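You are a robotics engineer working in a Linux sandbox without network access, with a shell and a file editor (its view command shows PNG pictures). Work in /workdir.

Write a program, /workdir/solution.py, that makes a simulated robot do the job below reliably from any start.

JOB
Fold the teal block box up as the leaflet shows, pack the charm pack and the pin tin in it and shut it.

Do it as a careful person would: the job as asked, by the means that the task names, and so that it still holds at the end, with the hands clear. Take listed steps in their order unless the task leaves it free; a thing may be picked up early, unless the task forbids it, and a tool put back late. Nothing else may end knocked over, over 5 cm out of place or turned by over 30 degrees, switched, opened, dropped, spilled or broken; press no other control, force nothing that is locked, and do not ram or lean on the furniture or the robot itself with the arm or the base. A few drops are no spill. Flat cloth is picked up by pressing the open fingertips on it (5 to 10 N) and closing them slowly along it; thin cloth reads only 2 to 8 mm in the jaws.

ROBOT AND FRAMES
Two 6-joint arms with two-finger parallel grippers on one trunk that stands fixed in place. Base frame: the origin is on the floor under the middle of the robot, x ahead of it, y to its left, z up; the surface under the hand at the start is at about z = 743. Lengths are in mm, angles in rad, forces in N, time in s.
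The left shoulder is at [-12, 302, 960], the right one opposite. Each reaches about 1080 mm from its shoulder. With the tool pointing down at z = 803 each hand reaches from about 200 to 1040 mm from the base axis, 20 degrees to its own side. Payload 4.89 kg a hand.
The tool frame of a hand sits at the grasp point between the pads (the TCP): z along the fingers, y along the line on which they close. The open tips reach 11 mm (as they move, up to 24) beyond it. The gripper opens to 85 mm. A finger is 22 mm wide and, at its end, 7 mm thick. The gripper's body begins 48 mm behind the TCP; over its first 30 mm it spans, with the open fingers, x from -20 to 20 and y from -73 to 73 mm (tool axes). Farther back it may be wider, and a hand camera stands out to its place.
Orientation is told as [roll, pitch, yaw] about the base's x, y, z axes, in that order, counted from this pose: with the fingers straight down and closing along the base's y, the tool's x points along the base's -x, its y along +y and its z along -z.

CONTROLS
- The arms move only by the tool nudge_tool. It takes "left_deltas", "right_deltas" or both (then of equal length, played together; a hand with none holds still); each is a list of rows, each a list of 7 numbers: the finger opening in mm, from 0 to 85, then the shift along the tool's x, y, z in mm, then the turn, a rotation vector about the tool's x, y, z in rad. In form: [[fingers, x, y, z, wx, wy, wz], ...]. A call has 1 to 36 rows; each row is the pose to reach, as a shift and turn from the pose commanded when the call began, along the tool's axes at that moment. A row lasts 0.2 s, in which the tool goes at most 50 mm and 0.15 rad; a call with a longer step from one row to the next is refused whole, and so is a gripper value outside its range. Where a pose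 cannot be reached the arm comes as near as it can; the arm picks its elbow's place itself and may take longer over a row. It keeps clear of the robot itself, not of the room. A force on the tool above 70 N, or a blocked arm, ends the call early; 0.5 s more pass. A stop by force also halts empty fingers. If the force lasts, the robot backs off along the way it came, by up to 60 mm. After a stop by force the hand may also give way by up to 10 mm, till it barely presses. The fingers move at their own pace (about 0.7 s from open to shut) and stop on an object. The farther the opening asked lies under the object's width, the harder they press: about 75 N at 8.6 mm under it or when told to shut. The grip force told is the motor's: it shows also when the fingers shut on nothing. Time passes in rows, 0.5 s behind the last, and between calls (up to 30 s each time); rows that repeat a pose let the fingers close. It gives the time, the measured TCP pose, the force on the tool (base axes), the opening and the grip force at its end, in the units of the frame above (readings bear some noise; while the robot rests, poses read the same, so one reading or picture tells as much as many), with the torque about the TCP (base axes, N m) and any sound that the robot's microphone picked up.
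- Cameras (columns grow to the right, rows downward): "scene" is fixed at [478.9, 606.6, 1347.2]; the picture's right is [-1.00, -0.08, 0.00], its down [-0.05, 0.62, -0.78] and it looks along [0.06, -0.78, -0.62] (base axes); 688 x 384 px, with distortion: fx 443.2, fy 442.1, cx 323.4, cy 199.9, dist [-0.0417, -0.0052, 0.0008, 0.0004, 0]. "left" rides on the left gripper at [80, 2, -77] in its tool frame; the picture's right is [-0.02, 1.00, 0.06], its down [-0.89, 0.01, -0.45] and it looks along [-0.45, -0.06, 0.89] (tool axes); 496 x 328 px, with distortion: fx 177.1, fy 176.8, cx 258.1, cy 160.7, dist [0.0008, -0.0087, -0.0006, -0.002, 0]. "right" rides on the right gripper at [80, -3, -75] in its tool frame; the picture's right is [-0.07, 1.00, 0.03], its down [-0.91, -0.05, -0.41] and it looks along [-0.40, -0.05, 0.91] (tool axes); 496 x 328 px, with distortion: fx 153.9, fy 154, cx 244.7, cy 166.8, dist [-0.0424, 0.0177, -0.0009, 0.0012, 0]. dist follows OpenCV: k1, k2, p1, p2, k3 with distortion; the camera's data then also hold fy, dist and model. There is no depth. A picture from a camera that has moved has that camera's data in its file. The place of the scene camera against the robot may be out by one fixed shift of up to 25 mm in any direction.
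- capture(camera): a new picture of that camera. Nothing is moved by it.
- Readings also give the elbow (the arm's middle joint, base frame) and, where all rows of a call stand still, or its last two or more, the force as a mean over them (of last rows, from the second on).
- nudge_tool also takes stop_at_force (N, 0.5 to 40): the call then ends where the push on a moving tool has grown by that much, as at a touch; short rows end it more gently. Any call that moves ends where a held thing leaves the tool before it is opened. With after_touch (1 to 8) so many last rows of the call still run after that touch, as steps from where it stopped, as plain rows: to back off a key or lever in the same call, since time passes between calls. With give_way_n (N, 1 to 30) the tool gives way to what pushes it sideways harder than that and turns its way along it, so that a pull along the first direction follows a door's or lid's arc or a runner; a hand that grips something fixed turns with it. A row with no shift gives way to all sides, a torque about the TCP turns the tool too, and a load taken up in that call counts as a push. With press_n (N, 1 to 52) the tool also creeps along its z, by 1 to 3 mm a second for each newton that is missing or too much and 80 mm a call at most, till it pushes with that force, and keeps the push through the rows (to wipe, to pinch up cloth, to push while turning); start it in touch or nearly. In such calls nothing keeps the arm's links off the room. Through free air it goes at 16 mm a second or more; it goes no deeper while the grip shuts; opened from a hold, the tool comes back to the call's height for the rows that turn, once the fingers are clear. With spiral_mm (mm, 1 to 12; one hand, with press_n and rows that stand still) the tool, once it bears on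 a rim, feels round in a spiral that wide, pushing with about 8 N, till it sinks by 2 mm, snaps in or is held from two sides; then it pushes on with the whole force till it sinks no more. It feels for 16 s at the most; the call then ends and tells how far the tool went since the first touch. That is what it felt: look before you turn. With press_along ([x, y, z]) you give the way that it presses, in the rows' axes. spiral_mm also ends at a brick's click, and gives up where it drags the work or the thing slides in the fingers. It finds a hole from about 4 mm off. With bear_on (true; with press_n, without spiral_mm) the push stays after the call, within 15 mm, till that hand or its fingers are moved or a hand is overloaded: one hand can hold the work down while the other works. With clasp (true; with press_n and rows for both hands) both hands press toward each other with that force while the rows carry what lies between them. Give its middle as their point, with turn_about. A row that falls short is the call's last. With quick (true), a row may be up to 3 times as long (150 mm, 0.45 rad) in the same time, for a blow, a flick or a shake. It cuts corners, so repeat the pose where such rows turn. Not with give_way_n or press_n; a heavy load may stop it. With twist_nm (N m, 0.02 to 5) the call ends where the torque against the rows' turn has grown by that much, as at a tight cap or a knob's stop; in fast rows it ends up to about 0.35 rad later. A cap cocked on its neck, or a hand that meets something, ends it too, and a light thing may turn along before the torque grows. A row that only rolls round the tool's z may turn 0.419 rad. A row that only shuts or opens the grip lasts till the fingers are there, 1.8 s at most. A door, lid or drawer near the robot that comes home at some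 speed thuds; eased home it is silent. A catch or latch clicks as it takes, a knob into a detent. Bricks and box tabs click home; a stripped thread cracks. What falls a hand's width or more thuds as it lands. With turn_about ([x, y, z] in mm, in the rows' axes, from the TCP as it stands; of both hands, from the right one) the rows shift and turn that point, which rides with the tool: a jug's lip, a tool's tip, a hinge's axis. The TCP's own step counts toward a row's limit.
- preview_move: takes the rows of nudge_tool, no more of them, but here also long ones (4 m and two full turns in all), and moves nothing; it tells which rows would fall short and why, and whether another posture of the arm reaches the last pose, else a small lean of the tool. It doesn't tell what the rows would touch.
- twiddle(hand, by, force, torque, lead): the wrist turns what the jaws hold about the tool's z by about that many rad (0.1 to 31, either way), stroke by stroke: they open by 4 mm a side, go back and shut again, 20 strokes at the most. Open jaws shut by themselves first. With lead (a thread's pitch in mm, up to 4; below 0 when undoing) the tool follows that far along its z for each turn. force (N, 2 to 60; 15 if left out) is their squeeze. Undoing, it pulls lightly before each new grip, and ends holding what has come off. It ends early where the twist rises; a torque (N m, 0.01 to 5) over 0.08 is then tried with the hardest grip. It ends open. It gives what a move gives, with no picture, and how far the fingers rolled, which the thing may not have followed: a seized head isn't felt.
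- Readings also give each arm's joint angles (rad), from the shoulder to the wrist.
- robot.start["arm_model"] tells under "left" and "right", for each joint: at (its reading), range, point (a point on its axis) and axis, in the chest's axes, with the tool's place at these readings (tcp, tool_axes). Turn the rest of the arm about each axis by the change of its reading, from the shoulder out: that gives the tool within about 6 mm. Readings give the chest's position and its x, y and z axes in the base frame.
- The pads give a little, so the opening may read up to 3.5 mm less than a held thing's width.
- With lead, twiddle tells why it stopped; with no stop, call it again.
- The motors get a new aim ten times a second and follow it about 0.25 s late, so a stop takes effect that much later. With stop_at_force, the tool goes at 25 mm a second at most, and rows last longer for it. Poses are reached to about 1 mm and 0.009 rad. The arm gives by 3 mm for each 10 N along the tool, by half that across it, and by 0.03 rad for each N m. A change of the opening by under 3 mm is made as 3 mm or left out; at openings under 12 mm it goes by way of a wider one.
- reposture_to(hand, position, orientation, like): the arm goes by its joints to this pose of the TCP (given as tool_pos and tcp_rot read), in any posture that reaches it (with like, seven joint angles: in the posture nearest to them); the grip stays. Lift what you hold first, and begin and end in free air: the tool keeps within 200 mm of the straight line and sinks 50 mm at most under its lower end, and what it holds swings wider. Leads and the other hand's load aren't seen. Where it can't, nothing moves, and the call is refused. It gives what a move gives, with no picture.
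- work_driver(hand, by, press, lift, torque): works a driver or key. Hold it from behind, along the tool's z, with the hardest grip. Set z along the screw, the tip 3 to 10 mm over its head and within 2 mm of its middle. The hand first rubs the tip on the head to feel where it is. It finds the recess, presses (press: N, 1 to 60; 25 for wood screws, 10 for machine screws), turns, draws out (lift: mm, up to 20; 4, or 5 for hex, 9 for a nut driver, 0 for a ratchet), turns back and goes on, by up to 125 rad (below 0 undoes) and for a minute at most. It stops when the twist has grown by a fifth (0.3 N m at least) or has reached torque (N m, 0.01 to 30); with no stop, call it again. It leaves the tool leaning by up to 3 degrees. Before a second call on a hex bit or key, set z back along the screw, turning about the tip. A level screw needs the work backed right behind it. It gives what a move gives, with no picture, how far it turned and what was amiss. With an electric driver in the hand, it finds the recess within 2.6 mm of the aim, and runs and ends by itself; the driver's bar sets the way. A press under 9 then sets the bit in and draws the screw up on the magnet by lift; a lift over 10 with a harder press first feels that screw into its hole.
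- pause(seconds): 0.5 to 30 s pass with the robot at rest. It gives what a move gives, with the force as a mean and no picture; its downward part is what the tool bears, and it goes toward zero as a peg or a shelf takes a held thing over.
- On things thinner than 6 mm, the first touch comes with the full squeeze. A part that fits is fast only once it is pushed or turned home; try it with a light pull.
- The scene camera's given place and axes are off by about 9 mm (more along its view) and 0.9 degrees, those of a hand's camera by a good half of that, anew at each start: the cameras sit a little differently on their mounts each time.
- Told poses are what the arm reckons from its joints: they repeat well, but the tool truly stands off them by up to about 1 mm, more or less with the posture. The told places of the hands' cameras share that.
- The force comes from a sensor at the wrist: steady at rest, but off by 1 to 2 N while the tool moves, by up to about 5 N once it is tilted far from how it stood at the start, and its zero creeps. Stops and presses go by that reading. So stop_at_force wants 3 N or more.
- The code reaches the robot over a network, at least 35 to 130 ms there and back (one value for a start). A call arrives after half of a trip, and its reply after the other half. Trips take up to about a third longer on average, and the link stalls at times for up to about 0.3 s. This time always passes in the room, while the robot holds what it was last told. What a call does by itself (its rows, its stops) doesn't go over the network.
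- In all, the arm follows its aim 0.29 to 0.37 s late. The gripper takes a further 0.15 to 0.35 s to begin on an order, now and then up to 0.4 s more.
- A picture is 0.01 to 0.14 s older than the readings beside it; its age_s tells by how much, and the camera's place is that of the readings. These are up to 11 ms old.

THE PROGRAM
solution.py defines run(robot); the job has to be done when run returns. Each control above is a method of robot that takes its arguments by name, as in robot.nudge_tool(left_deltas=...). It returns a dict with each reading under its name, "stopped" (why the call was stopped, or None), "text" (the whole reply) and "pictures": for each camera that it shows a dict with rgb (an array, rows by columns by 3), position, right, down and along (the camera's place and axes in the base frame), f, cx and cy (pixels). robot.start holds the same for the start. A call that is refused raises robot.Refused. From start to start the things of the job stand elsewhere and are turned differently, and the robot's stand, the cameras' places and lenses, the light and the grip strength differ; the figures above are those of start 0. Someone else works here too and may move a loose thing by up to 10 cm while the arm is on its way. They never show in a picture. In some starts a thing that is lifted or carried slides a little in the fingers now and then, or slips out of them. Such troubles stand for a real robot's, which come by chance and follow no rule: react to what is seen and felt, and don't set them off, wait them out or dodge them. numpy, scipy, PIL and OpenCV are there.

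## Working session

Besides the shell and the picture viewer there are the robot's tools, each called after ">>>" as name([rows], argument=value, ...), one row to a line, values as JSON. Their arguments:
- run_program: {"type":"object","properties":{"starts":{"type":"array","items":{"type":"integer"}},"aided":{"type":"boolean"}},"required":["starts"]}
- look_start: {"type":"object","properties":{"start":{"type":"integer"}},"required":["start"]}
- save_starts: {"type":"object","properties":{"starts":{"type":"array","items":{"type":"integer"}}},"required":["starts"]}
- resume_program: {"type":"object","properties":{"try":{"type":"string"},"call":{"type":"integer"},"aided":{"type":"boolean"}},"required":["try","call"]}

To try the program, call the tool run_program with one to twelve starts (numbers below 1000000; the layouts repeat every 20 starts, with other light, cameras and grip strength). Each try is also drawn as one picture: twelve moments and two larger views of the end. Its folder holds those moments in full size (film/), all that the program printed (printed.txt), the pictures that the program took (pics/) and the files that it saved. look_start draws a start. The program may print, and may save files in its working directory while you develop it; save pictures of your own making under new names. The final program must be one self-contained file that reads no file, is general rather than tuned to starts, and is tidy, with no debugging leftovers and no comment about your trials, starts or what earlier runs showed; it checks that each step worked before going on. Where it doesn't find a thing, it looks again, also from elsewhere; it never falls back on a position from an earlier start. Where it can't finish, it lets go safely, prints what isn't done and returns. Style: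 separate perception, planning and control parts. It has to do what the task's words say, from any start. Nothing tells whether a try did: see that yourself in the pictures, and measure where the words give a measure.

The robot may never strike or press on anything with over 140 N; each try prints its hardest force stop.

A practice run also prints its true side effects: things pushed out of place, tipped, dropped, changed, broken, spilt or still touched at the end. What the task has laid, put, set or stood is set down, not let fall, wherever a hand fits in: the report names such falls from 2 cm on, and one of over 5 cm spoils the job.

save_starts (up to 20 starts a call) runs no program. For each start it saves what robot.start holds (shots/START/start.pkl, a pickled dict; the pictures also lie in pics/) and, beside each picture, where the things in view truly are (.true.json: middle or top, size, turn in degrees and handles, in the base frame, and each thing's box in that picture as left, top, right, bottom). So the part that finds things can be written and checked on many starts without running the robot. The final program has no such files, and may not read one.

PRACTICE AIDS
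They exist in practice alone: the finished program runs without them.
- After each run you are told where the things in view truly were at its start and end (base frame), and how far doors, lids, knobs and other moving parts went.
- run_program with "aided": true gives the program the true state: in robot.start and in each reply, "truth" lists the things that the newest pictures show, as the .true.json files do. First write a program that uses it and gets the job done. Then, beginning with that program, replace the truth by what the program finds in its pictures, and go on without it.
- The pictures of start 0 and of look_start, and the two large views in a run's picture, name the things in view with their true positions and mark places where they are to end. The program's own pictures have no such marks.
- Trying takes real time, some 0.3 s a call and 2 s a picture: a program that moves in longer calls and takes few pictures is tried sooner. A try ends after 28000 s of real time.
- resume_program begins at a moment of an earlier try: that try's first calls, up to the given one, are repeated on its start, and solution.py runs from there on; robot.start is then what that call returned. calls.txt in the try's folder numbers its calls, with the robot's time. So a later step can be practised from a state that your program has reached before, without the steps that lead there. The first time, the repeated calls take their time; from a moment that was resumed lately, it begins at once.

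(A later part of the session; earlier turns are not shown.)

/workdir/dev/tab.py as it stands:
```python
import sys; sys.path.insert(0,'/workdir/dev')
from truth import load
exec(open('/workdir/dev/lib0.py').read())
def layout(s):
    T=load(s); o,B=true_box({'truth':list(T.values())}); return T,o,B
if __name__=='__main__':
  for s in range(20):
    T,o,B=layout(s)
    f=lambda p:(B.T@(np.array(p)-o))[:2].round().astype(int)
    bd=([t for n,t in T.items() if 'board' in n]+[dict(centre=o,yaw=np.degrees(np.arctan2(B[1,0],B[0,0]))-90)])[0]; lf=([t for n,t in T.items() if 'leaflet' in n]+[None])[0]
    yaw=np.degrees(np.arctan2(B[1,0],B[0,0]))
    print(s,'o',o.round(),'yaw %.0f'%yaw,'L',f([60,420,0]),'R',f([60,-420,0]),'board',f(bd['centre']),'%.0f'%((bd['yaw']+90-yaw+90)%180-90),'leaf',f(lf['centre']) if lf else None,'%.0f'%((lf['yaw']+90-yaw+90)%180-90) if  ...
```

```bash
cd /workdir && cat src/a_geom.py src/b_model.py
```

```text
"""Folds the teal block box, packs the charm pack and the pin tin into it and shuts it.

One hand pins the card to the board while the other folds. Card springs back by about half,
so panels that must stand by themselves are creased far beyond a right angle; the lid's flap is
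left springy, because its friction is what keeps the lid shut.

Parts: geometry, models of the box and the arms, perception, planning, control, the job.
Lengths are in mm, forces in N, and angles in degrees except those of the arm's joints.
"""
from collections import namedtuple
from itertools import product

import cv2
import numpy as np
from scipy.spatial.distance import cdist
from scipy.spatial.transform import Rotation

HANDS = ('left', 'right')
OTHER = {'left': 'right', 'right': 'left'}


class StepFailed(Exception):
    """A step of the job could not be done."""


# ---------------------------------------------------------------------------------- geometry

UP = np.array([0.0, 0.0, 1.0])


def sin(degrees):
    return np.sin(np.radians(degrees))


def cos(degrees):
    return np.cos(np.radians(degrees))


def vec(*parts):
    return np.hstack(parts).astype(float)


def unit(v):
    return v / np.linalg.norm(v, axis=-1, keepdims=True)


def turn(degrees):
    """The rotation matrix of a rotation vector."""
    return cv2.Rodrigues(np.radians(np.asarray(degrees, float)))[0]


def turn_between(a, b):
    """The rotation vector (rad, in the axes of a) that takes the axes a to the axes b."""
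    return Rotation.from_matrix(a.T @ b).as_rotvec()


class Frame(namedtuple('Frame', 'origin axes')):
    """A rigid placement; calling it maps its own coordinates to its parent's."""

    def __call__(self, points):
        return self.origin + np.asarray(points, float) @ self.axes.T

    def local(self, points):
        return (np.asarray(points, float) - self.origin) @ self.axes

    def then(self, child):
        return Frame(self(child.origin), self.axes @ child.axes)


# ---------------------------------------------------------------------------------- the box
# Box frame: the origin is under the middle of the bottom, u runs across, v toward the lid, z up.

CARD = 3.0
SIDE_U, SIDE_EDGE = 81.5, 135.2
EAR_V = 83.1
FRONT_V, TOP_V, INNER_V, INNER_EDGE = -86.5, -139.5, -146.3, -197.9
BACK_V, LID_V, FLAP_V, FLAP_EDGE = 86.5, 139.6, 302.7, 346.5
WING_U, WING_EDGE = 77.0, 122.0
WALL = LID_V - BACK_V
LID = FLAP_V - LID_V
RIM = WALL + CARD

BOARD_HALF = vec(163, 378)
BOARD_THICKNESS = 9.0

Panel = namedtuple('Panel', 'parent hinge outward outline')


def make_panels():
    """The panels of the flat blank, each after the one it is hinged to."""
    def mirrored(*half):
        return list(half) + [(-u, v) for u, v in reversed(half)]

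    panels = {
        'bottom': (None, (0, 0), (0, 1), mirrored((SIDE_U, FRONT_V), (SIDE_U, BACK_V))),
        'front': ('bottom', (0, FRONT_V), (0, -1), mirrored((82.5, TOP_V), (82.5, FRONT_V))),
        'top': ('front', (0, TOP_V), (0, -1), mirrored((80, INNER_V), (80, TOP_V))),
        'inner': ('top', (0, INNER_V), (0, -1),
                  mirrored((27, INNER_EDGE), (29, INNER_EDGE - CARD), (61, INNER_EDGE - CARD),
                           (63, INNER_EDGE), (76.7, INNER_EDGE), (79, INNER_V))),
        'back': ('bottom', (0, BACK_V), (0, 1), mirrored((82.5, BACK_V), (82.5, LID_V))),
        'lid': ('back', (0, LID_V), (0, 1), mirrored((WING_U, LID_V), (WING_U, FLAP_V))),
        'flap': ('lid', (0, FLAP_V), (0, 1), mirrored((72, FLAP_V), (60.4, FLAP_EDGE)))}
    ear = np.array([(85, EAR_V), (133.4, EAR_V), (133.4, 123), (123.6, 143), (85, 143)])
    wing = np.array([(WING_U, 145), (87, 149.5), (100, 160), (112, 175.5), (WING_EDGE, 196),
                     (WING_EDGE, 278.4), (WING_U, 295.7)])
    side = np.array([(SIDE_U, -EAR_V), (SIDE_EDGE, -EAR_V), (SIDE_EDGE, EAR_V), (SIDE_U, EAR_V)])
    for su in (-1, 1):
        panels['side', su] = ('bottom', (su * SIDE_U, 0), (su, 0), side * (su, 1))
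        panels['wing', su] = ('lid', (su * WING_U, 0), (su, 0), wing * (su, 1))
        for sv in (-1, 1):
            panels['ear', su, sv] = (('side', su), (0, sv * EAR_V), (0, sv), ear * (su, sv))
    return {name: Panel(parent, vec(hinge, CARD / 2), vec(outward, 0), np.array(outline, float))
            for name, (parent, hinge, outward, outline) in panels.items()}


def outline_samples(outline, pitch=7.0):
    """Points along an outline, clear of its corners, and the outward direction at each."""
    points, normals = [], []
    for a, b in zip(outline, np.roll(outline, -1, axis=0)):
        count = int(np.linalg.norm(b - a) / pitch)
        normal = unit(vec((b - a)[1], (a - b)[0]))
        normal *= np.sign(normal @ (a - outline.mean(0)))
        points += [a + (b - a) * (k + 0.5) / count for k in range(count)]
        normals += [normal] * count
    return np.array(points), np.array(normals)


def surface_samples(outline, pitch=9.0):
    """Points that cover the area of an outline."""
    low, high = outline.min(0), outline.max(0)
    grid = product(*(np.linspace(a, b, int((b - a) / pitch) + 2) for a, b in zip(low, high)))
    return np.array([p for p in grid if cv2.pointPolygonTest(np.float32(outline), p, True) > -1])


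def at_height(points, z):
    return np.c_[points, np.full(len(points), z)]


PANELS = make_panels()
EDGES = {name: outline_samples(panel.outline) for name, panel in PANELS.items()}
SURFACES = {name: surface_samples(panel.outline) for name, panel in PANELS.items()}


class Box(dict):
    """The state of the box: its place (x, y, z, yaw) and the angle of each panel's crease."""

    @classmethod
    def flat(cls, x, y, z, yaw):
        return cls({name: 0.0 for name in PANELS}, x=x, y=y, z=z, yaw=yaw)

    def changed(self, values):
        return Box({**self, **values})

    def frame(self):
        return Frame(vec(self['x'], self['y'], self['z']), turn(UP * self['yaw']))

    def placements(self):
        """For each panel, the frame that takes it from the flat blank to the room."""
        frames = {None: self.frame()}
        for name, panel in PANELS.items():
            axes = turn(vec(panel.outward[1], -panel.outward[0], 0) * self[name])
            frames[name] = frames[panel.parent].then(Frame(panel.hinge - axes @ panel.hinge, axes))
        return frames

    def raised_points(self):
        """Points in the room on those parts of the card that stand up from the board."""
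        frames = self.placements()
        points = np.vstack([frames[name](at_height(SURFACES[name], CARD / 2)) for name in PANELS])
        return points[points[:, 2] > self['z'] + 12]


# ---------------------------------------------------------------------------------- the arms

TOOL_AT_ZERO = np.diag([-1.0, 1.0, -1.0])
TIP_HALF_WIDTH, TIP_THICKNESS = 11.0, 6.0
OPEN = 85.0

Pose = namedtuple('Pose', 'origin axes width')


def tip_length(width):
    """How far the fingertips reach beyond the TCP at this opening."""
    return np.sqrt(57.5 ** 2 - (width / 2 - 5.7) ** 2) - 33


def tip_of(pose):
    return pose.origin + pose.axes[:, 2] * tip_length(pose.width)


def hand_balls(pose, with_camera=True):
    """Balls (x, y, z, radius) that cover a hand."""
    tip, half = tip_length(pose.width), pose.width / 2
    side = [(0, half + 4, tip - 11, 12), (0, half + 6, tip - 27, 13), (0, 0.75 * half + 16, tip - 45, 18),
            (0, 0.4 * half + 32, tip - 62, 19), (0, 0.2 * half + 44, -58, 20), (0, 14, -52, 22),
            (-42, 12, -101, 26)]
    middle = [(0, 0, -90, 40), (0, 0, -125, 40)]
    if with_camera:
        side.append((84, 10, -98, 29))
        middle.append((50, 0, -115, 22))
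    balls = np.array(side + [(x, -y, z, r) for x, y, z, r in side] + middle, float)
    return np.c_[Frame(*pose[:2])(balls[:, :3]), balls[:, 3]]


class Arm:
    """The kinematics of one arm, elbow up. The left arm is worked out as a mirrored right one."""

    REAL_JOINTS = [0, 1, 3, 4, 5, 6]

    def __init__(self, start, hand):
        model = start['arm_model'][hand]
        base, shoulder, elbow, wrist, knee, flange = np.array(model['point'])[self.REAL_JOINTS]
        across, along = unit(shoulder - base), unit(vec(model['axis'][-1]))
        centre = flange + along * ((knee - flange) @ along)
        self.limits = np.array(model['range'])[self.REAL_JOINTS]
        self.mirror = vec(1, -np.sign(base[1]), 1)
        self.base = base + start['chest position']
        self.shoulder_offset, self.forearm_offset, self.wrist_offset = (
            (point - base) @ across for point in (shoulder, wrist, centre))
        self.upper = np.linalg.norm(np.cross(elbow - shoulder, across))
        self.fore = np.linalg.norm(wrist - elbow)
        self.link = np.linalg.norm(centre - knee)
        self.tool = np.linalg.norm(model['tcp'] - centre)

    def solve(self, origin, along):
        """Joint angles 1 to 5, the arm's skeleton, and the tool's x with joint 6 at zero."""
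        along = along * self.mirror
        centre = (origin - self.base) * self.mirror - self.tool * along
        q1 = np.arctan2(centre[1], centre[0]) - np.arcsin(min(1, self.wrist_offset / np.hypot(*centre[:2])))
        ahead, across = vec(np.cos(q1), np.sin(q1), 0), vec(-np.sin(q1), np.cos(q1), 0)
        q5 = np.arccos(along @ across)
        pitch = np.arctan2(-along[2], along @ ahead)
        link = np.sin(pitch) * ahead + np.cos(pitch) * UP
        knee = centre - self.link * link
        span = (knee @ ahead) ** 2 + knee[2] ** 2
        q3 = np.arccos(np.clip((span - self.upper ** 2 - self.fore ** 2) / (2 * self.upper * self.fore), -1, 1))
        q2 = (np.arctan2(knee @ ahead, knee[2])
              - np.arctan2(self.fore * np.sin(q3), self.upper + self.fore * np.cos(q3)))
        elbow = self.upper * (np.sin(q2) * ahead + np.cos(q2) * UP)
        wrist = knee - (self.wrist_offset - self.forearm_offset) * across
        bones = [(self.shoulder_offset * across, elbow + self.shoulder_offset * across, 62),
                 (elbow + (self.shoulder_offset + 20) * across, elbow + self.forearm_offset * across, 62),
                 (elbow + self.forearm_offset * across, wrist, 46),
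                 (wrist - 22 * across, knee, 46),
                 (knee - 22 * link, centre, 46),
                 (centre - 28 * along, centre + 85 * along, 44)]
        bones = [(self.base + a * self.mirror, self.base + b * self.mirror, r) for a, b, r in bones]
        return vec(q1, q2, q3, q2 + q3 + np.pi / 2 - pitch, q5), bones, -link * self.mirror

    def roll(self, pose):
        """How far the last joint is turned from the middle of its range, about the tool's z."""
        zero = self.solve(pose.origin, pose.axes[:, 2])[2]
        return np.arctan2(-zero @ pose.axes[:, 1], zero @ pose.axes[:, 0])

    def rolled(self, origin, along, roll):
        """The tool's axes when it points along a direction with the last joint turned by roll."""
        x = turn(along * np.degrees(roll)) @ self.solve(origin, along)[2]
        return np.c_[x, np.cross(along, x), along]

    def reaches(self, pose, margin=1.0):
        """Whether a pose lies well within the joints' ranges, with the elbow still bent."""
        joints = vec(self.solve(pose.origin, pose.axes[:, 2])[0], self.roll(pose))
        return bool(np.all(joints > self.limits[:, 0] + margin * vec(0.1, 0.1, 0.45, 0.1, 0.1, 0.15))
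                    and np.all(joints < self.limits[:, 1] - margin * 0.15))

    def balls(self, pose, with_camera=True):
        """Balls (x, y, z, radius) that cover the arm and its hand."""
        parts = [hand_balls(pose, with_camera)]
        for a, b, radius in self.solve(pose.origin, pose.axes[:, 2])[1]:
            centres = np.linspace(a, b, int(np.linalg.norm(b - a) / (0.8 * radius)) + 2)
            parts.append(np.c_[centres, np.full(len(centres), radius)])
        return np.vstack(parts)
```

```bash
cd /workdir && cat src/c_percept.py
```

```text
# ---------------------------------------------------------------------------------- perception

def read_pose(reply, hand):
    axes = Rotation.from_euler('xyz', reply[hand + '_tcp_rot']).as_matrix() @ TOOL_AT_ZERO
    return Pose(vec(reply[hand + '_tool_pos']), axes, float(np.clip(reply[hand + '_width'], 0, OPEN)))


class View:
    """An undistorted picture, with its camera and the pixels that the robot doesn't hide."""

    NEAREST = 25.0

    def __init__(self, name, picture, mount, robot_balls):
        self.name = name
        self.lens = np.array([[picture['f'], 0, picture['cx']],
                              [0, picture.get('fy', picture['f']), picture['cy']], [0, 0, 1]])
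        self.told = Frame(vec(picture['position']), Rotation.from_matrix(
            np.c_[picture['right'], picture['down'], picture['along']]).as_matrix())
        self.remount(mount)
        rgb = np.ascontiguousarray(picture['rgb'], np.float32)
        self.shape = rgb.shape[:2]
        maps = cv2.initUndistortRectifyMap(self.lens, vec(picture.get('dist', np.zeros(5))), None,
                                           self.lens, self.shape[::-1], cv2.CV_32FC1)
        self.rgb = cv2.GaussianBlur(cv2.remap(rgb, *maps, cv2.INTER_LINEAR), (0, 0), 0.7)
        covered = cv2.remap(np.ones(self.shape, np.float32), *maps, cv2.INTER_LINEAR) > 0.99
        self.clear = covered & ~self.hidden_by(robot_balls)
        red, green, blue = cv2.split(self.rgb)
        self.tealness = green - red
        self.teal = (self.tealness > 0.2 * (green + red) + 3) & (blue < 1.7 * green) & (blue > 0.6 * green)

    def remount(self, mount):
        """Corrects the camera's told place by a shift and a turn in its own axes."""
        self.camera = self.told.then(Frame(mount[:3], turn(mount[3:])))

    def balanced(self):
        """The picture without its colour cast; most of the bench is grey."""
        pixels = self.rgb[self.clear & ~self.teal] + 1
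        tints = pixels / pixels.mean(1, keepdims=True)
        return self.rgb / np.median(np.vstack([np.ones(3), tints[np.ptp(tints, axis=1) < 0.3]]), axis=0)

    def rays(self, pixels):
        flat = (np.asarray(pixels, float) - self.lens[:2, 2]) / np.diag(self.lens)[:2]
        return unit(at_height(flat, 1.0)) @ self.camera.axes.T

    def hidden_by(self, balls):
        rows, columns = np.mgrid[1.5:self.shape[0]:4, 1.5:self.shape[1]:4]
        offsets = balls[:, :3] - self.camera.origin
        reach = np.sqrt(np.maximum(1, (offsets ** 2).sum(1) - (balls[:, 3] + 4) ** 2))
        hit = (self.rays(np.c_[columns.ravel(), rows.ravel()]) @ offsets.T > reach).any(1)
        hit = cv2.dilate(np.uint8(hit.reshape(rows.shape)), np.ones((3, 3), np.uint8))
        return cv2.resize(hit, self.shape[::-1], interpolation=cv2.INTER_NEAREST) > 0

    def project(self, points):
        """Pixels of points in the room; those behind the camera land far outside the picture."""
        local = self.camera.local(points)
        depth = local[..., 2:]
        pixels = local[..., :2] / np.maximum(depth, 1) * np.diag(self.lens)[:2] + self.lens[:2, 2]
        return np.where(depth > self.NEAREST - 1, pixels, -1e4)

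    def on_plane(self, pixels, z):
        rays = self.rays(pixels)
        return self.camera.origin + rays * ((z - self.camera.origin[2]) / np.minimum(rays[:, 2:], -1e-3))

    def sample(self, image, pixels):
        """An image's values at an array of pixels, and zero outside it."""
        pixels = np.float32(np.clip(pixels, -99, 9999))
        grid = pixels.reshape(len(pixels), -1, 2)
        return cv2.remap(np.float32(image), grid, None, cv2.INTER_LINEAR).reshape(pixels.shape[:-1])

    def render(self, polygons):
        """The pixels that flat polygons in the room cover."""
        mask = np.zeros(self.shape, np.uint8)
        for polygon in polygons:
            depth = self.camera.local(polygon)[:, 2] - self.NEAREST
            kept = []
            for a, b, da, db in zip(polygon, np.roll(polygon, -1, axis=0), depth, np.roll(depth, -1)):
                kept += [a] * int(da > 0) + ([a + (b - a) * da / (da - db)] if da * db < 0 else [])
            if kept:
                cv2.fillPoly(mask, [np.int32(self.project(np.array(kept)) * 8)], 1, shift=3)
        return mask

    def face_heights(self, frames):
        """For each panel, the height in the flat blank of the face that is turned to the camera."""
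        return {name: CARD * (frames[name].local(self.camera.origin)[2] > CARD / 2) for name in PANELS}

    def silhouette(self, box):
        frames = box.placements()
        heights = self.face_heights(frames)
        mask = self.render(frames[name](at_height(PANELS[name].outline, heights[name])) for name in PANELS)
        return cv2.morphologyEx(mask, cv2.MORPH_CLOSE, np.ones((3, 3), np.uint8)) > 0


def mismatch(views, box):
    """The area (in pixels at 1 mm each) over which the box's silhouette and the teal pixels differ."""
    total = 0.0
    for view in views:
        scale = min(2.0, np.linalg.norm(view.camera.origin - box.frame().origin) / view.lens[0, 0])
        total += scale ** 2 * np.count_nonzero((view.silhouette(box) ^ view.teal) & view.clear)
    return total


def search_plane(views, images, polygons, middle, reach, yaws):
    """Slides and turns a flat shape about a point of a level plane, on which the images are averaged.

    Gives the x, y and yaw at which the shape covers the highest mean value, and that value.
    """
    cell, half = 6.0, 72
    slide = int(reach / cell)
    steps = cell * np.arange(-slide - half, slide + half + 1)
    points = middle + np.stack(np.meshgrid(steps, steps, [0]), axis=-1)[:, :, 0]
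    votes, weight = 0, 1e-3
    for view, image in zip(views, images):
        pixels = view.project(points)
        seen = view.sample(view.clear, pixels)
        votes, weight = votes + seen * view.sample(image, pixels), weight + seen
    evidence = np.float32(votes / weight)
    results = []
    for yaw in yaws:
        shape = np.zeros((2 * half + 1,) * 2, np.float32)
        for polygon in polygons:
            cells = polygon @ turn(UP * yaw)[:2, :2].T / cell + half
            cv2.fillPoly(shape, [np.int32(cells * 8)], 1, shift=3)
        _, score, _, place = cv2.minMaxLoc(cv2.matchTemplate(evidence, shape / shape.sum(), cv2.TM_CCORR))
        results.append((*(middle[:2] + cell * (vec(place) - slide)), yaw, score))
    return max(results, key=lambda result: result[-1])


def find_blank(views, middle):
    """The rough place of the flat blank, or None."""
    outlines = [panel.outline for panel in PANELS.values()]
    x, y, yaw, score = search_plane(views, [2.0 * view.teal - 1 for view in views], outlines,
                                    middle, 550, range(0, 360, 3))
    return Box.flat(x, y, middle[2], yaw) if score > 0.5 else None


def find_board(views, box):
    """The frame of the board, from its purple edge: x runs across it, away from the robot."""
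    purple = []
    for view in views:
        red, green, blue = cv2.split(view.balanced())
        purple.append((blue > 1.2 * green + 3) & (red > 1.03 * green))
    corners = np.array([(1, 1), (1, -1), (-1, -1), (-1, 1)])
    rim = [np.array([a * BOARD_HALF, b * BOARD_HALF, b * (BOARD_HALF - 8), a * (BOARD_HALF - 8)])
           for a, b in zip(corners, np.roll(corners, 1, axis=0))]
    x, y, yaw, score = search_plane(views, purple, rim, box.frame().origin, 180, box['yaw'] + np.arange(-45, 46))
    if score < 0.1:
        x, y, yaw = box['x'], box['y'], box['yaw']
    return Frame(vec(x, y, box['z']), turn(UP * (yaw if cos(yaw) > 0 else yaw + 180)))


class EdgeMatch:
    """The points of the box's silhouette in one view, each matched with the nearest teal edge."""

    def __init__(self, view, box, radius):
        self.view = view
        frames = box.placements()
        heights = view.face_heights(frames)
        self.flat = {name: at_height(EDGES[name][0], heights[name]) for name in PANELS}
        self.kept = slice(None)
        points = self.points(frames)
        outward = np.vstack([at_height(EDGES[name][1], 0) @ frames[name].axes.T for name in PANELS])
        sideways = np.vstack([np.cross(UP, at_height(EDGES[name][1], 0)) @ frames[name].axes.T for name in PANELS])
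        pixels = view.project(points)
        normals = unit((view.project(points + sideways) - pixels)[:, ::-1] * (1, -1) + 1e-9)
        normals *= np.sign(((view.project(points + outward) - pixels) * normals).sum(1))[:, None]
        scale = np.maximum(view.camera.local(points)[:, 2], 1) / view.lens[0, 0]

        def along(image, offsets):
            return view.sample(image, pixels[:, None] + normals[:, None] * np.asarray(offsets)[..., None])

        model = view.silhouette(box)
        visible = ((along(model, [2.5, 4.5]) < 0.3).all(1) & (along(model, [-2, -4]) > 0.7).all(1)
                   & (along(view.clear, [-4, 0, 4]) > 0.99).all(1))
        offsets = np.arange(-40, 40.1, 0.5)
        teal = along(view.teal, offsets) > 0.5
        middles = offsets[:-1] + 0.25
        distance = np.where(teal[:, :-1] & ~teal[:, 1:], np.abs(middles), np.inf)
        shift = middles[distance.argmin(1)]
        window = np.arange(-3.5, 3.6, 0.5)
        for _ in range(2):
            profile = along(view.tealness, shift[:, None] + window)
            inside, outside = profile[:, :2].mean(1), profile[:, -2:].mean(1)
            share = np.clip((profile - outside[:, None]) / np.maximum(inside - outside, 1)[:, None], 0, 1)
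            shift += np.clip(share.mean(1) - 0.5, -0.2, 0.2) * len(window) * 0.5
        self.kept = (visible & (distance.min(1) < 2 + radius / scale) & (inside - outside > 8)
                     & (along(view.clear, shift[:, None] + 3)[:, 0] > 0.99))
        self.expected = int(visible.sum())
        self.normals, self.scale = normals[self.kept], scale[self.kept]
        self.found = (pixels + normals * shift[:, None])[self.kept]

    def points(self, frames):
        return np.vstack([frames[name](self.flat[name]) for name in PANELS])[self.kept]

    def errors(self, frames):
        """How far the model's points lie from their edges, in units of the expected scatter."""
        pixels = ((self.view.project(self.points(frames)) - self.found) * self.normals).sum(1)
        return pixels / np.hypot(0.4, 0.6 / self.scale)


def fit_box(views, box, freedom, mounts=None, radii=(14, 8, 5, 3, 3)):
    """Fits the box to the teal edges in some views.

    freedom gives the expected error of each value of the box that may change. With mounts, the
    cameras' seats are fitted too, in place. Gives the box and the share of its edges that match.
    """
    cameras = sorted({view.name for view in views}) if mounts else []
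    spread = vec(list(freedom.values()), *[(5, 5, 5, 0.5, 0.5, 0.5) if name in HANDS else (15, 15, 15, 1, 1, 1)
                                           for name in cameras])
    prior = vec([box[key] for key in freedom], np.zeros(6 * len(cameras)))
    values = vec(prior[:len(freedom)], *[mounts[name] for name in cameras])

    def apply(values):
        for name, mount in zip(cameras, values[len(freedom):].reshape(-1, 6)):
            mounts[name] = mount
        for view in views if cameras else []:
            view.remount(mounts[view.name])
        return box.changed(dict(zip(freedom, values)))

    def errors(values):
        frames = apply(values).placements()
        return np.hstack([match.errors(frames) for match in matches])

    for radius in radii:
        state = apply(values)
        matches = [EdgeMatch(view, state, radius) for view in views]
        residual = errors(values)
        slopes = np.column_stack([(errors(values + 0.01 * step) - residual) / 0.01 for step in np.diag(spread)])
        offset, step = (values - prior) / spread, np.zeros(len(values))
        for _ in range(6):
            weights = 0.25 / (1 + ((residual + slopes @ step) / (0.5 * radius)) ** 2)
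            step = -np.linalg.solve(slopes.T * weights @ slopes + np.eye(len(values)),
                                    slopes.T * weights @ residual + offset)
        values = values + step * spread
    matched = np.count_nonzero(np.abs(errors(values)) < 2.5)
    return apply(values), matched / max(40, sum(match.expected for match in matches))
```

```bash
cd /workdir && cat src/d_plan.py; cat dev/env.py dev/t3.py
```

```text
# ---------------------------------------------------------------------------------- planning
# A stroke is the geometry of one operation, as poses in the frame of the box.

HOVER = 100.0


def aim(yaw, lean_u=0.0, lean_v=0.0):
    """Tool axes pointing down, with the tool's x at yaw and the wrist leaning toward +u and +v."""
    x = vec(cos(yaw), sin(yaw), 0)
    return turn((-lean_v, lean_u, 0)) @ np.c_[x, np.cross(x, UP), -UP]


def at_tip(tip, axes, width=0.0):
    return Pose(vec(tip) - axes[:, 2] * tip_length(width), axes, width)


def placed(frame, pose):
    return Pose(frame(pose.origin), frame.axes @ pose.axes, pose.width)


def shifted(pose, by):
    return pose._replace(origin=pose.origin + by)


def tip_extent(axes, direction):
    """How far the end of the shut fingers reaches from its middle in a direction."""
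    return TIP_HALF_WIDTH * abs(axes[:, 0] @ direction) + TIP_THICKNESS * abs(axes[:, 1] @ direction)


class Stroke:
    """What the planner needs to know of a stroke."""

    cost = 0.0
    pins = ()      # where the other hand may pin the card, best first
    shapes = ()    # crease angles that the box goes through

    def poses(self):
        """Poses that stand for the whole stroke; the first is the one it begins from."""
        raise NotImplementedError


BOTTOM_PINS = [(0, 25), (0, -25), (0, 45), (0, -45)] + list(product((-30, 30), (-35, 35)))
LID_PINS = [(0, 200), (0, 175), (0, 230), (0, 265)]


class Crease(Stroke):
    """Shut fingers lift a flat panel's edge by friction, then get under it and fold it over."""

    def __init__(self, panel, length, angle, along, flip, lean):
        self.panel, self.length, self.angle = panel, length, angle
        self.outward = PANELS[panel].outward
        sideways = np.abs(np.cross(UP, self.outward))
        self.hinge = PANELS[panel].hinge * (1, 1, 0) + sideways * along
        self.axes = aim(90 * sideways[1] + flip, *(lean * sideways[:2]))
        self.floor = tip_extent(self.axes, UP)
        self.pins = LID_PINS if PANELS[panel].parent == 'lid' else BOTTOM_PINS
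        self.shapes = [{panel: 0.6 * angle}, {panel: min(angle, 172)}]

    def at(self, out, up):
        """The fingers' back is so far out from the crease, and their end so far above the board."""
        return at_tip(self.hinge + self.outward * (out + TIP_THICKNESS) + UP * (self.floor + up), self.axes)

    def on_face(self, angle, radius):
        return self.at(radius * cos(angle) + CARD / 2 * sin(angle),
                       radius * sin(angle) + CARD / 2 * (1 - cos(angle)))

    def lift(self, radius):
        return [self.at(radius * cos(angle), radius * sin(angle) - 0.7) for angle in (0, 10, 25, 45)]

    def get_under(self):
        return [self.at(self.length + 10, 35), self.at(self.length + 6, 3), self.at(self.length + 6, 3)]

    def fold(self):
        path = [self.at(self.length - out, up) for out, up in ((2, 4), (9, 14), (24, 26))]
        return path + [self.on_face(angle, self.length - 9) for angle in np.arange(self.angle, 65, -10)[::-1]]

    def ease(self):
        path = [self.on_face(angle, self.length - 13) for angle in np.arange(self.angle, 60, -12)]
        return path + [self.at(self.length - 10, 35)]

    def poses(self):
        return [self.at(self.length + 5, HOVER), self.at(self.length + 10, 0),
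                self.on_face(self.angle, self.length - 9)]


class RollOver(Crease):
    """The front wall goes up, and its top and the inner wall roll over the front ears."""

    def __init__(self, along, flip, lean):
        super().__init__('inner', INNER_V - INNER_EDGE + 3 + CARD * (abs(along) > 20), 0, along, flip, lean)
        self.hinge = self.hinge - 3 * self.outward
        self.shapes = [{'front': 75, 'top': 50, 'inner': 50}]

    def at_v(self, v, z):
        return self.at(self.hinge[1] - v, z)

    def fold(self):
        """Up to upright. Then the wall leans back again, so that its top comes down on the ears from above."""
        rising = ((3, 108), (10, 103), (16, 99), (26, 95), (40, 92), (60, 92), (80, 92), (100, 92), (108, 90))
        return [self.at_v(FRONT_V - radius * cos(angle), radius * sin(angle)) for angle, radius in rising]

    def roll(self):
        return [self.at_v(v, z) for v, z in ((-72, 86), (-68, 74), (-60, 62), (-55, 50), (-54, 39), (-58, 28),
                                             (-66, 21), (-74, 20))]

    def ease(self):
        return [self.at_v(-62, 24), self.at_v(-55, 70)]

    def press(self, z):
        return self.at_v(FRONT_V + 3.4 + TIP_THICKNESS, z)

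    def poses(self):
        return [self.at(self.length + 5, HOVER), self.at(self.length + 10, 0), self.fold()[-1]] + self.roll()[3::2]


class EarPinch(Stroke):
    """One open finger sweeps an ear round; the fingers then pinch it against its side wall."""

    WIDTH, GAP, RADIUS, HEIGHT = 50.0, 12.0, 38.0, 30.0
    pins = BOTTOM_PINS

    def __init__(self, panel, side_angle, flip, lean):
        _, su, sv = self.panel = panel
        self.hinge = vec(su * SIDE_U, sv * EAR_V, CARD / 2)
        self.inward = vec(-su * sin(side_angle), 0, cos(side_angle))
        self.upward = vec(su * cos(side_angle), 0, sin(side_angle))
        self.outward = vec(0, sv, 0)
        self.axes = aim(90 * sv + flip, su * lean)
        self.shapes = [{panel: 125}]

    def at(self, inward, outward, height, width=WIDTH):
        return at_tip(self.hinge + self.inward * inward + self.outward * outward + self.upward * height,
                      self.axes, width)

    def behind(self, angle, height=HEIGHT):
        """The inner finger stands behind the ear at this angle."""
        inward = self.RADIUS * sin(angle) - CARD / 2 * cos(angle) - np.interp(angle, (80, 100), (12.5, 0))
        return self.at(inward - self.WIDTH / 2,
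                       self.RADIUS * cos(angle) + CARD / 2 * sin(angle) + TIP_HALF_WIDTH, height)

    def sweep(self):
        return [self.behind(angle) for angle in (-15, 15, 45, 70, 90, 115, 140)] + [self.astride()]

    def astride(self, width=WIDTH, height=HEIGHT):
        return self.at((self.GAP - CARD) / 2, -29, height, width)

    def poses(self):
        return [self.behind(-40, HOVER), self.behind(-40), self.behind(90), self.astride(),
                self.astride(height=HOVER)]


class LidSwing(Stroke):
    """The fingers pinch the lid's flap and swing lid and back wall up about the back crease."""

    WIDTH, DEPTH, MOST_LEAN = 50.0, 18.0, 25.0
    pins = BOTTOM_PINS
    shapes = [{'back': 90, 'lid': 12}]

    def __init__(self, first_lean, flip):
        self.first_lean, self.flip = first_lean, flip

    def at(self, angle, width=0.0):
        lean = max(self.first_lean - angle, -self.MOST_LEAN)
        radius = FLAP_V - BACK_V - 0.7
        axes = aim(self.flip, 0, lean)
        crease = vec(0, BACK_V + radius * cos(angle), CARD / 2 + radius * sin(angle))
        return at_tip(crease - axes[:, 2] * self.DEPTH, axes, width)

    def off(self, angle, by=45.0):
        pose = self.at(angle, self.WIDTH)
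        return shifted(pose, -by * pose.axes[:, 2])

    def poses(self):
        return [shifted(self.off(0), UP * 50), self.off(0)] + [self.at(angle) for angle in (0, 35, 70, 98)]


def costing(stroke, cost):
    stroke.cost = cost
    return stroke


def crease_strokes(panel, length, angle, places):
    return [costing(Crease(panel, length, angle, along, flip, lean), 0.2 * rank + abs(lean) / 4)
            for (rank, along), flip, lean in product(enumerate(places), (0, 180), (0, -12, 12))]


def roll_strokes():
    return [costing(RollOver(along, flip, lean), abs(along) / 12 + abs(lean) / 4)
            for along, flip, lean in product((0, -12, 12, -45, 45), (0, 180), (0, -8, 8, -15, 15))]


def ear_strokes(panel, side_angle):
    return [costing(EarPinch(panel, side_angle, flip, share * (90 - side_angle)), 2 * (1 - share))
            for flip, share in product((0, 180), (1, 0))]


def gap(balls, others):
    """The least distance between two sets of balls."""
    if not len(others):
        return np.inf
    return (cdist(balls[:, :3], others[:, :3]) - balls[:, 3:] - others[:, 3]).min()


def card_balls(*boxes):
    return at_height(np.vstack([box.raised_points() for box in boxes]), CARD / 2)


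Plan = namedtuple('Plan', 'cost hand stroke pin')


class Planner:
    """Chooses hands and poses that can be reached, and ways between them that are clear."""

    ARM_GAP, CARD_GAP = 12.0, 6.0

    def __init__(self, arms, board):
        self.arms, self.board = arms, board

    def room_gap(self, balls):
        """The distance to the leaflet, which leans back beyond the board, and to the walls at its ends."""
        across, along, z = self.board.local(balls[:, :3]).T
        leaflet = (BOARD_HALF[0] + 35 - across) * cos(25) + z * sin(25)
        return (np.minimum(leaflet, BOARD_HALF[1] + 245 - np.abs(along) + 1e3 * (across < -300)) - balls[:, 3]).min()

    def fits(self, hand, pose):
        return self.arms[hand].reaches(pose) and self.room_gap(self.arms[hand].balls(pose)) > 0

    def effort(self, hand, pose, start):
        """A cost for a stretched elbow and for the way from start."""
        arm = self.arms[hand]
        elbow = arm.solve(pose.origin, pose.axes[:, 2])[0][2]
        return (4 * max(0, 0.9 - elbow) + 0.15 * abs(arm.roll(pose) - arm.roll(start))
                + np.linalg.norm(pose.origin - start.origin) / 800)

    def nearer(self, hand, pose):
        """The pose, drawn toward the middle of the arm's range as far as is needed."""
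        offset = (pose.origin - self.arms[hand].base) * (1, 1, 0)
        way = 550 * unit(offset) - offset
        options = (shifted(pose, way * share) for share in np.linspace(0, 1, 21))
        return next((option for option in options if self.fits(hand, option)), None)

    def park(self, hand, width=0.0):
        arm = self.arms[hand]
        origin = self.board((-130, 310 * np.sign(arm.base[1]), 260))
        return self.nearer(hand, Pose(origin, arm.rolled(origin, -UP, 0), width))

    def pin_poses(self, hand, frame, spots, start):
        """Ways for a hand to pin the card, as (cost, pose in the frame, balls)."""
        options = []
        for (rank, spot), toward, lean, twist in product(enumerate(spots), range(0, 360, 45), (18, 28, 38),
                                                         (0, -60, 60)):
            axes = aim(toward + twist, lean * cos(toward), lean * sin(toward))
            pin = at_tip(vec(spot, CARD + tip_extent(axes, UP)), axes)
            pose = placed(frame, pin)
            if self.arms[hand].reaches(pose):
                options.append((0.1 * rank + (lean / 25) ** 2 + self.effort(hand, pose, start), pin, pose))
        return sorted(options, key=lambda option: option[0])

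    def choose(self, box, strokes, poses, pinning):
        """The best hand and stroke, and a pin for the other hand (None where its present one will do)."""
        frame = box.frame()
        card = card_balls(box, *(box.changed(shape) for shape in strokes[0].shapes))
        options = []
        for stroke, hand in product(strokes, HANDS):
            path = [placed(frame, pose) for pose in stroke.poses()]
            if all(self.arms[hand].reaches(pose) for pose in path):
                options.append((stroke.cost + max(self.effort(hand, pose, poses[hand]) for pose in path),
                                hand, stroke, path))
        best, pins = Plan(np.inf, None, None, None), {}
        for cost, hand, stroke, path in sorted(options, key=lambda option: option[0]):
            if cost >= best.cost:
                break
            other = OTHER[hand]
            swept = np.vstack([self.arms[hand].balls(pose) for pose in path])
            cost += max(0, -self.room_gap(swept)) / 4
            if other == pinning and cost < best.cost:
                balls = self.arms[other].balls(poses[other])
                near = cdist([frame.local(tip_of(poses[other]))[:2]], stroke.pins).min() < 15
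                if near and gap(balls, swept) > self.ARM_GAP and gap(balls, card) > self.CARD_GAP / 2:
                    best = Plan(cost, hand, stroke, None)
                    continue
            if other not in pins:
                pins[other] = self.pin_poses(other, frame, stroke.pins, poses[other])
            for pin_cost, pin, pose in pins[other]:
                if cost + pin_cost >= best.cost:
                    break
                above = shifted(pose, UP * HOVER)
                if (gap(np.vstack([hand_balls(pose), hand_balls(above)]), card) > self.CARD_GAP
                        and gap(self.arms[other].balls(pose), swept) > self.ARM_GAP + 8
                        and gap(self.arms[other].balls(above), self.arms[hand].balls(path[0])) > self.ARM_GAP + 8
                        and self.fits(other, pose) and self.fits(other, above)):
                    best = Plan(cost + pin_cost, hand, stroke, pin)
        if best.hand is None:
            raise StepFailed('no hand can reach it')
        return best

    def glide(self, hand, start, goal, count=None):
        """Poses from start to goal, one to a row, that keep the last joint within its range."""
        arm = self.arms[hand]
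        rolls = arm.roll(start), arm.roll(goal)
        bearings = [arm.solve(pose.origin, pose.axes[:, 2])[0][0] for pose in (start, goal)]
        swing = np.hypot(abs(rolls[1] - rolls[0]) + abs(bearings[1] - bearings[0]),
                         np.linalg.norm(goal.axes[:, 2] - start.axes[:, 2]))
        count = count or int(max(np.linalg.norm(goal.origin - start.origin) / 40, swing / 0.13)) + 1
        path = []
        for share in np.arange(1, count) / count:
            origin = start.origin + share * (goal.origin - start.origin)
            along = unit(start.axes[:, 2] + share * (goal.axes[:, 2] - start.axes[:, 2]))
            path.append(Pose(origin, arm.rolled(origin, along, rolls[0] + share * (rolls[1] - rolls[0])), goal.width))
        return path + [goal]

    def is_clear(self, starts, tracks, card):
        """Whether tracks of equal length, played together from the starts, keep clear of everything."""
        balls = {hand: self.arms[hand].balls(starts[hand]) for hand in HANDS}
        ends = {**balls, **{hand: self.arms[hand].balls(track[-1]) for hand, track in tracks.items()}}

        def gaps(balls):
            return vec(gap(*balls.values()), [gap(balls[hand], card) for hand in tracks],
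                       [self.room_gap(balls[hand]) for hand in tracks])

        wanted = vec(self.ARM_GAP, [2 * self.CARD_GAP] * len(tracks), [0] * len(tracks))
        wanted = np.minimum(wanted, np.minimum(gaps(balls), gaps(ends)) - 2)
        for row in list(zip(*tracks.values()))[:-1]:
            for hand, pose in zip(tracks, row):
                if not self.arms[hand].reaches(pose, margin=0.5):
                    return False
                balls[hand] = self.arms[hand].balls(pose)
            if np.any(gaps(balls) < wanted):
                return False
        return True

    def route(self, hand, starts, goal, card):
        """A clear track for one hand while the other stands still, or None."""
        arm, start = self.arms[hand], starts[hand]
        if gap(arm.balls(goal), self.arms[OTHER[hand]].balls(starts[OTHER[hand]])) < 0:
            return None
        middle = (start.origin + goal.origin) / 2
        away = unit((middle - starts[OTHER[hand]].origin) * (1, 1, 0) + 1e-6)
        home = unit((self.park(hand).origin - middle) * (1, 1, 0) + 1e-6)
        detours = [[]]
        for distance, height, direction in product((0, 90, 180), (40, 130, 220), (away, home)):
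            by = distance * direction + height * UP
            detours += [[shifted(self.glide(hand, start, goal, 2)[0], by)], [shifted(start, by), shifted(goal, by)]]
        for detour in detours:
            stops = [start] + detour + [goal]
            if all(arm.reaches(pose) for pose in detour):
                track = [pose for a, b in zip(stops, stops[1:]) for pose in self.glide(hand, a, b)]
                if self.is_clear(starts, {hand: track}, card):
                    return track
        return None

    def routes(self, starts, goals, box):
        """Moves, each a track for one hand or both, that bring the hands to their goals."""
        card = card_balls(box)
        count = max(len(self.glide(hand, starts[hand], goal)) for hand, goal in goals.items())
        together = {hand: self.glide(hand, starts[hand], goal, count) for hand, goal in goals.items()}
        if self.is_clear(starts, together, card):
            return [together]
        orders = [list(goals.items())]
        if len(goals) > 1:
            orders.append(orders[0][::-1])
            orders += [[(order[1][0], self.park(order[1][0]))] + order for order in orders]
        for order in orders:
            moves, poses = [], dict(starts)
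            for hand, goal in order:
                track = self.route(hand, poses, goal, card)
                if track is None:
                    break
                moves.append({hand: track})
                poses[hand] = goal
            else:
                return moves
        raise StepFailed('there is no clear way for the arms')


import sys, glob, pickle, time; sys.path.insert(0,'/workdir/dev')
from tab import layout
for f in sorted(glob.glob('/workdir/src/*.py')): exec(compile(open(f).read(),f,'exec'))
np.set_printoptions(suppress=True, precision=1, linewidth=220)
def start(s): return pickle.load(open(f'/workdir/shots/{s}/start.pkl','rb'))
def mkviews(arms, rep, pics, mounts=None):
    return [View(n,p,np.zeros(6) if mounts is None else mounts[n],np.vstack([arms[h].balls(read_pose(rep,h),h!=n) for h in HANDS])) for n,p in pics.items()]
def draw(v, box=None, k=1):
    im=(255*(np.clip(v.rgb,0,255)/255)**.7).astype(np.uint8)[...,::-1].copy()
    im[~v.clear]=im[~v.clear]*.75+np.array([0,0,60])
    im=cv2.resize(im,None,fx=k,fy=k,interpolation=cv2.INTER_CUBIC)
    P=lambda p:tuple(np.int32((p+.5)*k))
    if box is not None:
        m=EdgeMatch(v,box,3); fr=box.placements(); e=m.errors(fr)
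        for p,q in zip(v.project(m.points(fr)),e): cv2.circle(im,P(p),1 if k>1 else 0,(0,255,0) if abs(q)<2.5 else (0,0,255),-1)
    return im
def sheet(ims, cols, out='/workdir/dev/m1.png', scale=1):
    h=max(i.shape[0] for i in ims); w=max(i.shape[1] for i in ims); M=np.zeros((-(-len(ims)//cols)*h,cols*w,3),np.uint8)
    for k,i in enumerate(ims): r,c=divmod(k,cols); M[r*h:r*h+i.shape[0],c*w:c*w+i.shape[1]]=i
    cv2.imwrite(out,cv2.resize(M,None,fx=scale,fy=scale,interpolation=cv2.INTER_AREA))
exec(open('/workdir/dev/env.py').read())
for s in [int(a) for a in sys.argv[1:]] or range(20):
    d=start(s); arms={h:Arm(d,h) for h in HANDS}
    views=mkviews(arms,d,d['pictures']); b=find_blank(views,vec(600,0,750)); mounts={n:np.zeros(6) for n in d['pictures']}
    box,q=fit_box(views,b,dict(x=20,y=20,z=10,yaw=5),mounts,(25,18,12,8,5,3,3)); P=Planner(arms,find_board(views,box))
    poses={h:P.park(h) for h in HANDS}; pinning=None; out=[]; rows=0; tmax=0
    ops=[(crease_strokes(('side',su),53.7,170,(-42,42,-65,65)),{('side',su):80,('ear',su,1):-25,('ear',su,-1):-25}) for su in(-1,1)]
    ops+=[(ear_strokes(('ear',su,sv),80),{('ear',su,sv):90}) for sv in(1,-1) for su in(-1,1)]
    ops+=[(roll_strokes(),{'front':90,'top':88,'inner':92,('side',1):89,('side',-1):89})]
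    ops+=[(crease_strokes('flap',44,70,(0,-35,35)),{'flap':35}),([LidSwing(40,f) for f in(0,180)],{})]
    ops+=[(crease_strokes(('wing',su),45,185,(255,215)),{('wing',su):92}) for su in(-1,1)]+[([LidSwing(10,f) for f in(0,180)],{})]
    for strokes,after in ops:
        t0=time.time()
        try:
            pl=P.choose(box,strokes,poses,pinning); fr=box.frame(); goals={pl.hand:placed(fr,pl.stroke.poses()[0])}
            if pl.pin is not None:
                if pinning: poses[pinning]=shifted(poses[pinning],UP*HOVER)
                goals[OTHER[pl.hand]]=shifted(placed(fr,pl.pin),UP*HOVER)
            mv=P.routes(poses,goals,box); n=sum(len(list(m.values())[0]) for m in mv); rows+=n
            poses.update(goals)
            if pl.pin is not None: pinning=OTHER[pl.hand]; poses[pinning]=placed(fr,pl.pin)
            out.append('%s%s%.0f/%d'%(pl.hand[0].upper(),'*' if pl.pin is not None else '',pl.stroke.cost,n))
        except StepFailed as e: out.append('FAIL(%s)'%str(e)[:8])
        box=box.changed(after); tmax=max(tmax,time.time()-t0)
    print(s,' '.join(out),rows,'%.1fs'%tmax)
```

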